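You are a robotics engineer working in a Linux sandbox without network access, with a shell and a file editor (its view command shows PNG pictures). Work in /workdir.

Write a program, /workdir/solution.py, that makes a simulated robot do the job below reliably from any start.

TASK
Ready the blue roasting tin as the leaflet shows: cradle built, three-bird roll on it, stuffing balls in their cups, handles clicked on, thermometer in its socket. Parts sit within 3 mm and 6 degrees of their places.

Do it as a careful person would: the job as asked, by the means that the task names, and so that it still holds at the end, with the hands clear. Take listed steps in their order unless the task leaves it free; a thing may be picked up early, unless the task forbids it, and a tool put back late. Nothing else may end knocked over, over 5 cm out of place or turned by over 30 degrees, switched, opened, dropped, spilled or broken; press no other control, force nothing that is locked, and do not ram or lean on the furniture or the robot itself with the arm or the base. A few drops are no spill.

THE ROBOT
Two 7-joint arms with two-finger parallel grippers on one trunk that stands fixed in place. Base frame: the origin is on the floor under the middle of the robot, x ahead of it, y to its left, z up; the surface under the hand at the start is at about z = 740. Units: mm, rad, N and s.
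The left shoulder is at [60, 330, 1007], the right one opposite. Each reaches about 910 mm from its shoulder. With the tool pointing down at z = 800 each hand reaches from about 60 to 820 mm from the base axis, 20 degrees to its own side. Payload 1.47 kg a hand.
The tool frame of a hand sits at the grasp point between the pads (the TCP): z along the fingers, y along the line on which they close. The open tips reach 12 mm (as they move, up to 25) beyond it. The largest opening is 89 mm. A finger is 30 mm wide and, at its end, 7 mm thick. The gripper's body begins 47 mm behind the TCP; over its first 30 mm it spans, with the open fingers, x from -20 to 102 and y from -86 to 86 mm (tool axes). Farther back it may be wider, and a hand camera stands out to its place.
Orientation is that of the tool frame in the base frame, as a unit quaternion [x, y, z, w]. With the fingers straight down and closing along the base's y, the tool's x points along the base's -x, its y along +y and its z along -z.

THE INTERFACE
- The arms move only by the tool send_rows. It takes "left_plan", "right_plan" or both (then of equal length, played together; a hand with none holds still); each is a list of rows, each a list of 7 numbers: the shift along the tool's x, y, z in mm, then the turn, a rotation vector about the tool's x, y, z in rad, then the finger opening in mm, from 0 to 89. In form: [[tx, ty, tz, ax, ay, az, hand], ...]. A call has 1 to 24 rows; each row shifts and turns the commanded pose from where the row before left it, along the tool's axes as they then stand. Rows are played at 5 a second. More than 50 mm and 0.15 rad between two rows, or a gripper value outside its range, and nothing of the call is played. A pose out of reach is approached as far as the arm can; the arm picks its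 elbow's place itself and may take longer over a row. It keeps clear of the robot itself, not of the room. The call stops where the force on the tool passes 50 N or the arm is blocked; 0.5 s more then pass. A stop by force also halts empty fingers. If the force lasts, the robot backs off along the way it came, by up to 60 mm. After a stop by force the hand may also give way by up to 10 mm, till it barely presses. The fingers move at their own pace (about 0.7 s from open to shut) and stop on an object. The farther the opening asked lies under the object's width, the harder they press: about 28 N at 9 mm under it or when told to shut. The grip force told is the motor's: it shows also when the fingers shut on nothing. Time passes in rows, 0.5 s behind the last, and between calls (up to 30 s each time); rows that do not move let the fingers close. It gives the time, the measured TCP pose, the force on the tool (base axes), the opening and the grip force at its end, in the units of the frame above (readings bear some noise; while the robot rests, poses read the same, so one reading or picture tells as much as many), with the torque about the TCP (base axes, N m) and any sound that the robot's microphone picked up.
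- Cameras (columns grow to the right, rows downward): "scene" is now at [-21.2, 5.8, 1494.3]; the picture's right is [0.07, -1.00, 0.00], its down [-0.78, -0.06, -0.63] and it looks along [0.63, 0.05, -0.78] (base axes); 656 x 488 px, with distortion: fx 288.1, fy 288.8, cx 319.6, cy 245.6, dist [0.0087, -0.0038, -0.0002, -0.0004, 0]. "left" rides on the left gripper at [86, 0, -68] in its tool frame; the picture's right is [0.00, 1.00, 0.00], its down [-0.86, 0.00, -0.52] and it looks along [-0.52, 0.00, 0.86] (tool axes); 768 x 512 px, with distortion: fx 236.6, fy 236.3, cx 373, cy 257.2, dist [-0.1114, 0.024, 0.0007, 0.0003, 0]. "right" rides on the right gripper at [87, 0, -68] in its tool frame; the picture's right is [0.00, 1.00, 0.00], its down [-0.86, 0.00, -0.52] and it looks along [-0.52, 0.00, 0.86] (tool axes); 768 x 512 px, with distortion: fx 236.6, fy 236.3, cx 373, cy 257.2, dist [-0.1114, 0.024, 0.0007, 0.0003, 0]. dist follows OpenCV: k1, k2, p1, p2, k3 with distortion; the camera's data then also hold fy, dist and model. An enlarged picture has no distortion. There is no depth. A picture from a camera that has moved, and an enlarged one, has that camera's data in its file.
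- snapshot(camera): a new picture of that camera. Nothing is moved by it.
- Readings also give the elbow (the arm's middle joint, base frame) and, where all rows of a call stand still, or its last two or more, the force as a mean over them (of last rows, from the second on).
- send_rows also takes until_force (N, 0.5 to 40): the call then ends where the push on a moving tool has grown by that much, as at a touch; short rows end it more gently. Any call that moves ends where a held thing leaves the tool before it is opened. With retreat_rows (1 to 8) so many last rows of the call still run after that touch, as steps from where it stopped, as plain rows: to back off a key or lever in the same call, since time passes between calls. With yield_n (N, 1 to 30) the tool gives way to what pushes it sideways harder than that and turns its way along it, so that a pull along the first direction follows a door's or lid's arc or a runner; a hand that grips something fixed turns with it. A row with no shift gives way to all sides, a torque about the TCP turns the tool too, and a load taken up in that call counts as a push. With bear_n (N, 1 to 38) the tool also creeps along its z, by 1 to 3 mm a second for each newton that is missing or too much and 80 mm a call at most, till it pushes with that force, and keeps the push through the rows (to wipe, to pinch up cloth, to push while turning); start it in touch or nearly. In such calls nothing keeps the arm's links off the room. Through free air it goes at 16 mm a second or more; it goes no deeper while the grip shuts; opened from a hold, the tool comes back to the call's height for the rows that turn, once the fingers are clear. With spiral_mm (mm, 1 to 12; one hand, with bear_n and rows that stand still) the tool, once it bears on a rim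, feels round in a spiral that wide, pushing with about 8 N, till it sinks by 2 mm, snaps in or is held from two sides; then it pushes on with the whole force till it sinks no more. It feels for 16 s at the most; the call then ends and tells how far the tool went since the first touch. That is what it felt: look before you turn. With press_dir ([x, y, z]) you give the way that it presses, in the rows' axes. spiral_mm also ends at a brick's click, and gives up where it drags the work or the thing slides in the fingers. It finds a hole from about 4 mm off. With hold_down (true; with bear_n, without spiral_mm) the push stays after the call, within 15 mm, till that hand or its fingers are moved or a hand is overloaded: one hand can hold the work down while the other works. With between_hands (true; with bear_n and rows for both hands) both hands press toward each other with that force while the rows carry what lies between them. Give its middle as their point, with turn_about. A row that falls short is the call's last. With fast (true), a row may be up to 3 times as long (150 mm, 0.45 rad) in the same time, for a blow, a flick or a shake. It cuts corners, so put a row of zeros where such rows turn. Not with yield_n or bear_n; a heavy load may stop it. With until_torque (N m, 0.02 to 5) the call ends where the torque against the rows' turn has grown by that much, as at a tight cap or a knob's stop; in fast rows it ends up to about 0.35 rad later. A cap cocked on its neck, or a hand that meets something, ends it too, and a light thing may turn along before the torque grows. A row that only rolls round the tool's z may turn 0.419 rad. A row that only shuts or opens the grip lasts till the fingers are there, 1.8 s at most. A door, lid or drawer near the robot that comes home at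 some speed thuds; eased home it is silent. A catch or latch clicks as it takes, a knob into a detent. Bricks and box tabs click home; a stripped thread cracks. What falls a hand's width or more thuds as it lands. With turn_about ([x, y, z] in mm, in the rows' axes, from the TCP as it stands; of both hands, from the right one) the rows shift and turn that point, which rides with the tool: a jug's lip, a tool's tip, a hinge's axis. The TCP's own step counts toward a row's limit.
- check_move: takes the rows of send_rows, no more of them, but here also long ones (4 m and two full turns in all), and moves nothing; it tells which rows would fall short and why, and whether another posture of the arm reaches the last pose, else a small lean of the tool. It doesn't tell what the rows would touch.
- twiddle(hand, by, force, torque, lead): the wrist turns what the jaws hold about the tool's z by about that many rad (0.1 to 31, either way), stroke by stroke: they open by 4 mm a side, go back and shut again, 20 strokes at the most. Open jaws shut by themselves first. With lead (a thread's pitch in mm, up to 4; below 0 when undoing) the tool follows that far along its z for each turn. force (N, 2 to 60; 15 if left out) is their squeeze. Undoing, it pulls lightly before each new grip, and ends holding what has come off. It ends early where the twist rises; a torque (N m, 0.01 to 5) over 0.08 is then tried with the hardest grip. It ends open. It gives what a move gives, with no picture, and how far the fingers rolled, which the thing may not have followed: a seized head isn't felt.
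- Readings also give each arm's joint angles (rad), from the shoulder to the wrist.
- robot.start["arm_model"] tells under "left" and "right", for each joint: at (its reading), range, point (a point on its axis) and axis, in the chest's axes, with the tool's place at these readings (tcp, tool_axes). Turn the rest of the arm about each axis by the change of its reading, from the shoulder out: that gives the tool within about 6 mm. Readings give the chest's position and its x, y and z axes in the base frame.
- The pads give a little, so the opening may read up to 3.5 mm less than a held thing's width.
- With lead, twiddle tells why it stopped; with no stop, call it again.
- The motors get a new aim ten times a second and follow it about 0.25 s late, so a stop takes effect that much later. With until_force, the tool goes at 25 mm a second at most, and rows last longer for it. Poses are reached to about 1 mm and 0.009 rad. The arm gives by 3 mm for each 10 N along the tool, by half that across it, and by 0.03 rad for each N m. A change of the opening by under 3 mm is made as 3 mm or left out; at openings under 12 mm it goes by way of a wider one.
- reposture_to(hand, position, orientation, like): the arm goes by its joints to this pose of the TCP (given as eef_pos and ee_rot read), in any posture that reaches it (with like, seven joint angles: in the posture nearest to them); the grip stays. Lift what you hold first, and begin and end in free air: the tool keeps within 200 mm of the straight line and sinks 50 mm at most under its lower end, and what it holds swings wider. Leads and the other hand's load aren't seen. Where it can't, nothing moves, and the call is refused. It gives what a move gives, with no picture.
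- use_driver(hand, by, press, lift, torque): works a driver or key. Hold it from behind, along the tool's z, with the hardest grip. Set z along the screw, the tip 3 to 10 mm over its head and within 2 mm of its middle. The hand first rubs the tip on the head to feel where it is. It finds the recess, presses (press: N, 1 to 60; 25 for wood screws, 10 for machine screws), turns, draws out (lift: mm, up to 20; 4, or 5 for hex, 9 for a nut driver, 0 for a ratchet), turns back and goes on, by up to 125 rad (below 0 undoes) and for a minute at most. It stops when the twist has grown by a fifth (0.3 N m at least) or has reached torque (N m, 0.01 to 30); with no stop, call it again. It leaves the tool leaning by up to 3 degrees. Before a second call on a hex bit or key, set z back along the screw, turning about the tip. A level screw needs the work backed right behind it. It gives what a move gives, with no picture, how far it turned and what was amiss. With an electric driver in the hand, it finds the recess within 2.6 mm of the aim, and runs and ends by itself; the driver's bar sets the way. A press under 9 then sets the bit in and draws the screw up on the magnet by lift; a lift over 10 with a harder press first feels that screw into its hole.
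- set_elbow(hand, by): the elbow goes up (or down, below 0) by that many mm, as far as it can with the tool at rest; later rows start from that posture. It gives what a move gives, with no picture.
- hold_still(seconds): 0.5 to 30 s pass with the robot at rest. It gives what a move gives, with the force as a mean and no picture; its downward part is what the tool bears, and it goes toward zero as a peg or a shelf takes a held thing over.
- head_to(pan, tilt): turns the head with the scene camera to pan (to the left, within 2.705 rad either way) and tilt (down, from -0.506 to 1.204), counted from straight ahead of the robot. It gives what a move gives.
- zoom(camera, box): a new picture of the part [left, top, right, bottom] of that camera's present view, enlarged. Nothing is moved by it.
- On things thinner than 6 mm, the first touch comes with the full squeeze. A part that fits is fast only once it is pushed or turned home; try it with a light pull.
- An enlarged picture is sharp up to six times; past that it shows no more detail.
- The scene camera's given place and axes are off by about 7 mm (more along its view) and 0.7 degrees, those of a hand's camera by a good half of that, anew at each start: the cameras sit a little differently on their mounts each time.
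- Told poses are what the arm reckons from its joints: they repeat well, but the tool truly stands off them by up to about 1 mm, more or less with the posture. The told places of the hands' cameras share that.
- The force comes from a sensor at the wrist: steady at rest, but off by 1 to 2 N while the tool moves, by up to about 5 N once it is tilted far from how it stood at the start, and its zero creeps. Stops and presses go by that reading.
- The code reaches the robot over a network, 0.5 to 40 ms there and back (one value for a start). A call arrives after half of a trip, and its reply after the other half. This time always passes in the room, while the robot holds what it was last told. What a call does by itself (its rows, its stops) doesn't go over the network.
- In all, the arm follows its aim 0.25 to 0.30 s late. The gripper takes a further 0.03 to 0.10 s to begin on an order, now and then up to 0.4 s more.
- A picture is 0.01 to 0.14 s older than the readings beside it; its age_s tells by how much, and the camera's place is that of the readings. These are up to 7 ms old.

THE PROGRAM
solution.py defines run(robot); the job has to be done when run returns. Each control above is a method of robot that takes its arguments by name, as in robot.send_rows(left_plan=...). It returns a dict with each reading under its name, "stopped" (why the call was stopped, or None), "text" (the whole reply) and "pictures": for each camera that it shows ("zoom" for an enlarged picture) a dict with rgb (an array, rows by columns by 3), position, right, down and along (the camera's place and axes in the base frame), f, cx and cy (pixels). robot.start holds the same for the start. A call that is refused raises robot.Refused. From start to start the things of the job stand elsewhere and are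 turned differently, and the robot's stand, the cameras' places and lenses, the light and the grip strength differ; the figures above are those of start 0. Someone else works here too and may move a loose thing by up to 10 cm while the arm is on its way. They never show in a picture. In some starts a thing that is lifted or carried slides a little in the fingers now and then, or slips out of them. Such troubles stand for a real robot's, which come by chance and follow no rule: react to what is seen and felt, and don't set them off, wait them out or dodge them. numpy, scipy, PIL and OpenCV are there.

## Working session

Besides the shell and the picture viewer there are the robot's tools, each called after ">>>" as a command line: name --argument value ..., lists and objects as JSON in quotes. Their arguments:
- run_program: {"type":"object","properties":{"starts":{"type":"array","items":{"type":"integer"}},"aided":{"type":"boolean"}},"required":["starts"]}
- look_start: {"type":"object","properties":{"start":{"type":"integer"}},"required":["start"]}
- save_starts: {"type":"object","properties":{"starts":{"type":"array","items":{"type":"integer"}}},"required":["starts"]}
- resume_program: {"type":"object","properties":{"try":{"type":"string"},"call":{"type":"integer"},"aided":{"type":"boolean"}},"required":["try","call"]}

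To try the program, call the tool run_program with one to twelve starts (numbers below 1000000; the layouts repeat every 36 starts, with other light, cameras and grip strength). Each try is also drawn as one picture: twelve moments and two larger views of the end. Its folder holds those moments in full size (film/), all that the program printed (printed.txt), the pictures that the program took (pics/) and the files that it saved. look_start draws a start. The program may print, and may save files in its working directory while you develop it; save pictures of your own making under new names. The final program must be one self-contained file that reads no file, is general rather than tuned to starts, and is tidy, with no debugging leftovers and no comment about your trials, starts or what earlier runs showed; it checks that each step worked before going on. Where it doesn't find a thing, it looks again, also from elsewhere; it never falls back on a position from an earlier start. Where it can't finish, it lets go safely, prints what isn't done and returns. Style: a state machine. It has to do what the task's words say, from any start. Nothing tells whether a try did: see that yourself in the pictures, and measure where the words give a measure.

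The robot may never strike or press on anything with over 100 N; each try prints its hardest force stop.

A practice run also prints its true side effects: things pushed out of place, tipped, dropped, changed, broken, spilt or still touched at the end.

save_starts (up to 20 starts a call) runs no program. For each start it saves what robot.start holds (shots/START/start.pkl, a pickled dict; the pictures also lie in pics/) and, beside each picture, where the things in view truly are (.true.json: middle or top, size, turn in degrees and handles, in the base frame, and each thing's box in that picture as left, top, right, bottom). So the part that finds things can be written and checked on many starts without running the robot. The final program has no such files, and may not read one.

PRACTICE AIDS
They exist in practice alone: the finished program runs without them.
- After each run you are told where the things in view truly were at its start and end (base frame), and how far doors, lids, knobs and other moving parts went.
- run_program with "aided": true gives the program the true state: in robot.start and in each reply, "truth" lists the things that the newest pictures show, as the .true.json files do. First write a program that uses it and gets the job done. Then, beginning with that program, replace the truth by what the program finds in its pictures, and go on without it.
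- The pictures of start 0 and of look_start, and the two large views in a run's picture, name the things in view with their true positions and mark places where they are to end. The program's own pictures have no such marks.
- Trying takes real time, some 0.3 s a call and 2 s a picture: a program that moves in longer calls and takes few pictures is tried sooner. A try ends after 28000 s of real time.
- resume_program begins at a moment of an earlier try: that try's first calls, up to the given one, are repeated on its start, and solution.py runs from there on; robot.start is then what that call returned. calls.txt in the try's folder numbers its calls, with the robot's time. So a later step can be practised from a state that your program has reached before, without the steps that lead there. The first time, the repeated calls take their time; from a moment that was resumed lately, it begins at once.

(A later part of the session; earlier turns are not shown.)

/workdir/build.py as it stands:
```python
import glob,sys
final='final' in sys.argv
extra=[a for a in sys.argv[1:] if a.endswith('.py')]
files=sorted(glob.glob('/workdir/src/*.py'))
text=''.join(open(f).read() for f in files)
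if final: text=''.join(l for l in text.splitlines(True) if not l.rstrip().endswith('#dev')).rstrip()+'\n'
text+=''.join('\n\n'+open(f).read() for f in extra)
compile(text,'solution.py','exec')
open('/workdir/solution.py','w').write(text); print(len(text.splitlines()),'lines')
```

```bash
cd /workdir && grep -v "zoom\|^play\|in view\|checkpoint" runs/072_start49/log.txt | sed 's/ q \[[^]]*\]//; s/ e \[[^]]*\]//' | cut -c1-210 | head -150
```

```text
    l t 941.8 [343.7  -36.61 856.69] F [-1.2  1.3  0.8] M [-0.22 -0.12 -0.1 ] gap 22.8 0.0  
    r t 941.8 [ 259.75 -450.11 1170.15] F [ 0.1 -0.3  0. ] M [0.04 0.01 0.02] gap 36.8 0.1  
== CHOOSE
move left handle (336.3 60.7 787.3 yaw -83.1 z 0.126 -0.018 -0.992) -> (570.0 154.6 857.3 yaw -0.3 z -0.174 0.001 -0.985) True
== AIM
elbow 82.89
    l t 943.4 [344.8  -37.01 857.79] F [-1.   1.2  0.7] M [-0.2  -0.1  -0.08] gap 22.8 0.0  
    l t 945.7 [283.39  56.42 850.84] F [-0.1  0.   0.1] M [0.01 0.01 0.01] gap 28.0 0.0  
    l t 947.6 [327.49  62.52 856.64] F [-0.2  0.1  0. ] M [-0.01 -0.01  0.02] gap 28.0 0.2  
  fit handle (328.5 62.4 760.1 yaw -89.5 z -0.153 0.190 0.970) moved [ -3.63 -10.85  -0.38   0.49  -0.01  -5.09] proof 0.45
  fit handle (346.7 60.9 753.3 yaw -87.5 z -0.310 -0.005 0.951) moved [-1.89  6.07 -9.84 10.49 10.37 -5.6 ] proof 0.32
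  fit handle (343.3 63.0 762.7 yaw -91.0 z -0.989 -0.011 -0.146) moved [-2.31  4.2   0.15 89.95 -5.07 -5.27] proof 0.25
  fit handle (345.7 60.8 751.5 yaw -87.5 z -0.949 -0.043 -0.312) moved [ -2.2    4.89 -11.55 100.23   3.88 -12.94] proof 0.43
SETBACK the handle isn't where it was
== RECOVER
    l t 951.1 [327.09  62.12 896.44] F [-0.5  0.4 -0.1] M [-0.05 -0.05  0.01] gap 28.0 0.2  
== CHOOSE
== SEARCH
    l t 953.5 [344.48  67.05 908.76] F [-0.1  0.  -0.1] M [-0.01  0.    0.02] gap 88.9 0.0  
    l t 955.9 [361.29  70.9  920.87] F [-0.2  0.2 -0.3] M [-0.02 -0.02  0.02] gap 88.9 0.0  
    l t 958.3 [378.22  75.36 932.76] F [-0.1  0.3 -0.2] M [-0.04  0.01  0.01] gap 88.9 0.0  
    l t 960.6 [373.91  55.12 932.66] F [ 0.1  0.4 -0.3] M [-0.05  0.04  0.01] gap 88.9 0.1  
    l t 963.0 [368.71  31.55 932.46] F [ 0.   0.2 -0.3] M [-0.02  0.03  0.02] gap 88.9 0.1  
    l t 965.2 [349.63  26.79 932.66] F [ 0.1  0.2 -0.3] M [-0.02  0.02  0.03] gap 88.9 0.0  
    l t 967.6 [325.58  21.34 933.06] F [ 0.   0.2 -0.2] M [-0.02  0.01  0.01] gap 88.9 0.1  
searching [339.44  60.22 740.  ] [2, 3, 4]
strays handle [('(328.1 59.7 748.8 yaw 92.6 z 0.998 0.045 -0.032)', 0.87)]
== CHOOSE
move right handle (328.9 59.7 776.3 yaw -87.4 z -0.032 0.002 -0.999) -> (378.9 60.0 770.7 yaw -90.0 z 0.766 -0.000 -0.643) False
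== AIM
    l t 988.6 [387.13  78.29 985.76] F [-0.1  0.1 -0.3] M [-0.01  0.    0.02] gap 88.9 0.0  
    l t 991.2 [ 458.26  144.45 1047.66] F [-0.2  0.2 -0.4] M [-0.03 -0.01  0.02] gap 88.9 0.1  
    l t 993.6 [ 519.85  201.15 1100.46] F [-0.1  0.1 -0.3] M [0.   0.   0.02] gap 88.9 0.0  
    l t 995.4 [ 229.95  359.95 1199.66] F [ 0.1  0.1 -0.3] M [0.   0.03 0.02] gap 88.9 0.2  
    r t 997.3 [ 520.35 -199.31 1099.85] F [ 0.1 -0.4  0.2] M [0.05 0.02 0.01] gap 36.8 0.1  
    r t 1000.0 [402.61 -70.55 973.86] F [ 0.2 -0.2  0.1] M [0.03 0.03 0.01] gap 24.8 0.0  
    r t 1002.5 [286.29  58.23 847.46] F [ 0.2 -0.3  0. ] M [0.05 0.02 0.02] gap 24.8 0.1  
    r t 1004.4 [331.09  59.93 846.16] F [ 0.  -0.3  0.1] M [ 0.04 -0.01  0.01] gap 24.8 0.0  
  fit handle (327.3 59.4 751.1 yaw 92.7 z 0.998 0.048 -0.028) moved [-0.27  2.23 -0.82 -0.22  0.17 -0.11] proof 0.87
  fit handle (327.4 59.4 750.7 yaw 92.6 z 0.999 0.045 -0.020) moved [-0.26  1.81 -0.71 -0.67  0.02 -0.87] proof 0.88
  fit handle (328.6 59.4 750.6 yaw 92.8 z -0.033 -0.002 -0.999) moved [-0.36  1.81  0.49 90.03 -0.02 -0.32] proof 0.58
  fit handle (328.7 59.5 744.5 yaw 93.3 z 0.178 0.101 -0.979) moved [-0.2  -4.32  0.72 77.58  4.19  3.65] proof 0.66
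== GRASP
    r t 1011.2 [328.79  60.03 810.76] F [ 0.  -0.3  0.2] M [ 0.04 -0.01  0.01] gap 24.8 0.1  
  fit handle (327.2 57.0 751.1 yaw 92.8 z 0.998 0.048 -0.028) moved [-2.33  0.   -0.22 -0.    0.04 -0.  ] proof 0.85
    r t 1014.1 [328.39  60.13 778.66] F [ 0.  -0.1 -0.2] M [ 0.03 -0.01  0.02] gap 24.8 0.0  
    r t 1015.1 [328.39  60.13 778.66] F [-0.2 -0.1  0. ] M [ 0.02 -0.02  0.02] gap 16.1 28.5  
held [ 0.73  0.33  0.11  0.09  0.04 -0.05]
  fit handle (327.5 59.2 752.9 yaw -87.3 z 0.998 0.046 -0.030) moved [ 0.17 -1.84 -0.15  0.01  0.01 -0.68] proof 0.83
  in hand [ 0.58  0.15 -1.73  0.01  0.72  0.01]
== LIFT
    r t 1016.9 [328.09  60.03 829.26] F [ 0.1  0.  -0.4] M [0.01 0.01 0.  ] gap 16.1 28.5  
  fit handle (327.2 59.0 804.1 yaw -87.3 z 0.998 0.046 -0.030) moved [ 0.11 -0.57  0.    0.    0.    0.17] proof 0.84
  in hand [ 0.76  0.15 -2.3   0.01  0.55  0.01]
  fit handle (327.2 59.0 804.2 yaw -87.3 z 0.998 0.046 -0.030) moved [ 0.12 -0.66  0.    0.   -0.    0.22] proof 0.84
  in hand [ 0.79  0.15 -2.39  0.01  0.5   0.01]
  slid? [0.83 0.84 0.84]
== CARRY
    r t 1020.3 [334.07  60.07 828.52] F [ 0.  -0.1 -0.5] M [ 0.03 -0.01  0.02] gap 16.1 27.7  
    r t 1023.5 [340.77  60.39 827.1 ] F [ 0.1 -0.2 -0.8] M [0.02 0.01 0.02] gap 16.1 28.1  
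    r t 1026.7 [347.12  60.21 825.95] F [ 0.2 -0.3 -0.7] M [0.03 0.01 0.03] gap 16.1 28.3  
    r t 1029.9 [354.31  60.28 825.15] F [ 0.2  0.  -0.9] M [ 0.   -0.01  0.02] gap 16.1 27.8  
    r t 1033.1 [360.69  60.88 823.59] F [ 0.5 -0.1 -1.2] M [0.   0.01 0.02] gap 16.1 27.5  
    r t 1036.3 [367.48  60.54 822.68] F [ 0.4  0.  -1.1] M [ 0.   -0.01  0.02] gap 16.1 27.7  
    r t 1039.3 [372.64  61.19 821.58] F [ 0.1  0.2 -1.1] M [-0.02 -0.06 -0.01] gap 16.1 27.9  
    r t 1042.2 [378.25  61.25 821.46] F [ 0.5  0.6 -1.3] M [-0.06 -0.04 -0.05] gap 16.1 28.1  
  fit handle (397.6 60.0 805.2 yaw -91.0 z 0.642 -0.003 0.766) moved [ 0.26 -0.54  0.    0.   -0.   -0.28] proof 0.79
  in hand [ 0.7   0.15 -2.26  0.01  1.01  0.01]
  fit handle (397.5 59.9 805.3 yaw -91.0 z 0.642 -0.003 0.766) moved [ 0.29 -0.67  0.    0.   -0.   -0.27] proof 0.78
  in hand [ 0.73  0.15 -2.4   0.01  0.99  0.01]
  slid? [0.79 0.79 0.78]
== SEAT
    r t 1044.8 [378.75  61.05 778.26] F [ 0.6  0.2 -1.4] M [-0.03 -0.05 -0.02] gap 16.1 28.0  
    r t 1047.4 [378.95  61.25 770.45] F [ 0.2 -0.3  1.6] M [-0.05 -0.11 -0.03] gap 16.1 27.6  
seat height -0.28 error [0.09 0.52]
== RELEASE
    r t 1048.7 [378.75  61.15 768.95] F [ 0.  -0.5  2.1] M [-0.07 -0.03 -0.03] gap 19.6 0.0  
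    r t 1050.2 [359.35  60.55 784.75] F [ 0.5  0.2 -1. ] M [-0.02 -0.07 -0.01] gap 19.9 0.0  
    r t 1052.0 [325.25  60.85 813.25] F [ 0.6  0.2 -0.9] M [-0.03 -0.06 -0.02] gap 19.9 0.0  
== CHOOSE
move left handle (400.2 60.4 772.5 yaw -90.2 z -0.000 0.000 -1.000) -> (565.0 154.5 857.7 yaw -0.1 z -0.000 -0.000 -1.000) True
== AIM
    r t 1054.8 [354.94  21.59 857.49] F [ 0.5  0.1 -0.6] M [-0.02 -0.02 -0.01] gap 19.9 0.1  
    r t 1057.4 [389.15 -23.98 907.51] F [ 0.3  0.  -0.9] M [-0.01 -0.03  0.01] gap 19.9 0.1  
    r t 1060.0 [422.76 -69.16 957.18] F [ 0.3 -0.1 -0.5] M [0.01 0.02 0.02] gap 19.9 0.1  
    r t 1062.6 [ 456.36 -114.76 1006.72] F [ 0.2 -0.4 -0.6] M [ 0.04 -0.01  0.02] gap 19.9 0.1  
    r t 1065.2 [ 490.85 -159.8  1056.95] F [ 0.1 -0.4 -0.3] M [0.05 0.02 0.02] gap 19.9 0.0  
    r t 1067.7 [ 520.35 -199.61 1100.65] F [-0.3 -0.3 -0.3] M [ 0.04 -0.05  0.01] gap 19.9 0.1  
    r t 1069.6 [ 259.85 -450.41 1170.05] F [ 0.2 -0.2 -0.2] M [0.02 0.02 0.01] gap 19.9 0.0  
    l t 1072.1 [ 519.95  199.65 1099.96] F [ 0.1  0.7 -0.1] M [-0.09  0.04  0.02] gap 88.9 0.2  
    l t 1075.6 [442.62 134.35 979.16] F [-0.1  0.6  0. ] M [-0.08  0.01  0.02] gap 27.6 0.1  
    l t 1078.2 [355.45  60.15 842.46] F [ 0.   0.7 -0.1] M [-0.1   0.02  0.02] gap 27.6 0.2  
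    l t 1080.0 [400.15  60.35 842.26] F [-0.1  0.4 -0.2] M [-0.06  0.01  0.02] gap 27.6 0.0  
  fit handle (394.4 60.2 748.6 yaw -90.4 z -0.001 -0.001 1.000) moved [ 0.27 -5.76  1.08  0.09  0.08 -0.16] proof 0.9
  fit handle (394.4 60.2 748.6 yaw -90.4 z -0.004 -0.002 1.000) moved [ 0.27 -5.74  1.08  0.24  0.1  -0.16] proof 0.9
  fit handle (393.1 60.3 747.6 yaw -90.4 z -1.000 0.007 -0.011) moved [ 0.17 -7.06  0.05 90.61 -0.18 -0.1 ] proof 0.4
  fit handle (394.5 60.1 748.1 yaw -90.4 z -0.987 0.006 0.160) moved [ 0.32 -5.65  0.56 80.8  -0.12 -0.13] proof 0.44
== GRASP
    l t 1082.8 [394.65  59.85 805.46] F [ 0.   0.6 -0.1] M [-0.08  0.02  0.02] gap 27.6 0.1  
  fit handle (394.5 60.3 748.6 yaw -90.4 z -0.001 -0.001 1.000) moved [-0.12  0.07  0.    0.    0.    0.01] proof 0.88
    l t 1085.7 [394.65  60.45 773.76] F [-0.1  0.6  0. ] M [-0.09  0.01  0.02] gap 27.6 0.1  
    l t 1086.7 [394.35  60.55 773.56] F [-0.3  0.8 -0.1] M [-0.09  0.    0.02] gap 17.8 26.1  
held [ 0.4  -0.04 -0.02  0.25  0.08  0.21]
  fit handle (393.9 60.5 748.6 yaw -90.2 z 0.004 -0.001 1.000) moved [-0.18 -0.26 -0.06  0.   -0.11 -0.09] proof 0.81
  in hand [0.17 0.27 0.04 0.   0.2  0.09]
== LIFT
    l t 1088.6 [394.25  60.45 824.46] F [ 0.   0.6 -0.6] M [-0.07  0.02  0.01] gap 17.8 26.4  
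  fit handle (393.7 60.2 799.6 yaw -90.2 z 0.004 -0.022 1.000) moved [ 0.03  0.    0.26  0.    1.24 -0.  ] proof 0.75
  in hand [ 0.74  0.27 -0.22  0.01 -1.04  0.09]
  fit handle (393.7 60.2 800.0 yaw -90.2 z 0.004 -0.028 1.000) moved [ 0.05  0.    0.6   0.    1.57 -0.  ] proof 0.74
  in hand [ 0.9   0.27 -0.56  0.01 -1.37  0.09]
  slid? [0.74 0.75 0.74]
== CARRY
    l t 1092.7 [480.4  107.05 879.36] F [-0.2  0.5 -0.5] M [-0.07 -0.01  0.02] gap 17.8 26.2  
    l t 1095.7 [565.35 154.65 908.16] F [-0.1  0.5 -0.2] M [-0.07  0.01  0.02] gap 17.8 26.1  
  fit tin (564.3 59.9 739.9 yaw -90.3 z 0.000 0.000 1.000) moved [-0.34 -0.87 -0.15 -0.01 -0.02 -0.05] proof 0.72
    l t 1097.8 [564.85 109.65 907.46] F [-0.1  0.6 -0.3] M [-0.09  0.    0.02] gap 17.8 26.5  
    l t 1099.9 [566.05 199.35 907.56] F [ 0.1  0.4 -0.4] M [-0.06  0.03  0.02] gap 17.8 26.4  
    l t 1101.7 [565.05 154.65 907.46] F [ 0.3  0.5 -0.4] M [-0.06  0.07  0.01] gap 17.8 26.1  
  fit frame (565.7 154.5 744.8 yaw -90.5 z -0.000 -0.002 1.000) moved [ 0.22  0.41  0.84  0.01  0.1  -0.18] proof 0.59
  fit handle (565.4 154.1 882.5 yaw -0.1 z 0.007 0.003 1.000) moved [ 0.15  0.    0.07  0.    0.49 -0.  ] proof 0.71
  in hand [ 0.53  0.27 -0.04  0.   -0.29  0.09]
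  fit handle (565.4 154.1 881.9 yaw -0.1 z -0.031 0.003 1.000) moved [ 0.16  0.   -0.55 -0.   -1.68  0.  ] proof 0.72
  in hand [-0.4   0.27  0.6   0.    1.88  0.09]
  slid? [0.72 0.71 0.72]
== SEAT
    l t 1103.9 [565.45 153.35 866.66] F [ 0.   0.6 -0.1] M [-0.09  0.02  0.02] gap 17.8 25.9  
    l t 1104.8 [565.35 154.15 866.36] F [ 0.   0.6 -0.2] M [-0.08  0.03  0.02] gap 17.8 26.2  
    l t 1108.6 [565.45 154.45 857.56] F [-0.1  0.4 -0.3] M [-0.07  0.01  0.01] gap 17.8 26.6  
entered at (0.0, 0.0)
seat height -0.12 error [0.12 0.07]
== RELEASE
    l t 1109.6 [565.35 154.45 857.56] F [0.  0.4 0.1] M [-0.07  0.01  0.01] gap 22.8 0.2  
    l t 1111.1 [564.95 154.75 881.96] F [0.  0.8 0. ] M [-0.12  0.02  0.01] gap 23.1 0.0  
    l t 1112.9 [565.25 154.65 927.16] F [ 0.   0.6 -0.1] M [-0.1   0.02  0.01] gap 23.1 0.0  
== CLICK
    l t 1113.9 [565.25 154.65 927.16] F [ 0.1  0.7 -0.2] M [-0.09  0.03  0.01] gap 0.0 22.1  
    l t 1115.8 [565.35 153.95 868.36] F [-0.1  0.6  0. ] M [-0.09  0.01  0.01] gap 0.0 22.3  
    l t 1119.1 [566.05 153.55 860.66] F [-0.4  0.6  0.9] M [-0.08  0.02  0.02] gap 0.0 21.6 stopped in row 14 (left hand): the force on the tool changed by as much as was asked; the  
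    l t 1119.9 [565.85 153.75 860.56] F [0.  0.3 4.6] M [-0.09  0.02  0.01] gap 0.0 21.8  
    l t 1120.6 [565.95 153.35 860.46] F [-1.5  1.1  7.9] M [-0.04  0.06  0.01] gap 0.0 22.3  
    l t 1121.4 [565.85 153.85 860.46] F [-0.4  0.1 10. ] M [-0.08  0.04  0.02] gap 0.0 21.6  
    l t 1122.2 [565.75 153.55 860.26] F [-0.5  0.9 14. ] M [-0.06  0.05  0.01] gap 0.0 22.1  
    l t 1122.9 [566.05 154.25 859.56] F [ 1.3  0.4 15.3] M [-0.05  0.19 -0.02] gap 0.0 21.6  heard: snap
    l t 1124.0 [565.35 154.05 859.86] F [-0.2  0.6  0.8] M [-0.07  0.03  0.02] gap 0.0 21.7  
click True -8.98
    l t 1125.1 [565.25 154.05 868.66] F [ 0.   0.6 -0.1] M [-0.08  0.02  0.01] gap 0.0 22.6  
    l t 1127.1 [565.45 154.25 927.96] F [ 0.   0.5 -0.2] M [-0.07  0.02  0.01] gap 28.0 0.1  
== CHECK
    l t 1128.9 [565.35 109.05 927.36] F [-0.1  0.7  0.2] M [-0.09  0.01  0.01] gap 28.0 0.1  
```

View /workdir/runs/072_start49/film.png

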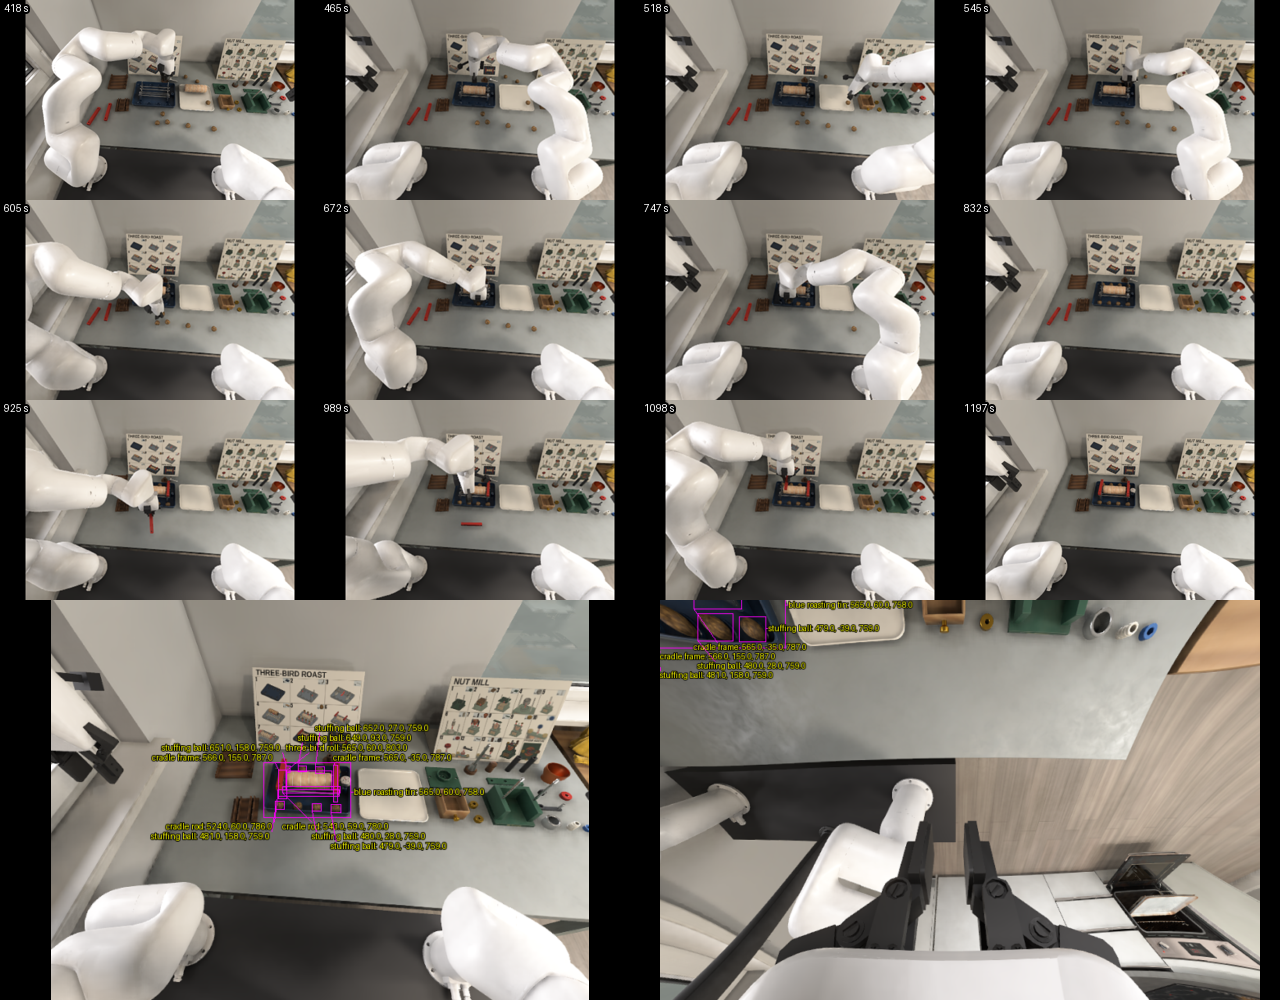

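```bash
cd /workdir && python3 build.py && rm -rf /tmp/src_073 && cp -r src /tmp/src_073
```

```text
2535 lines
```

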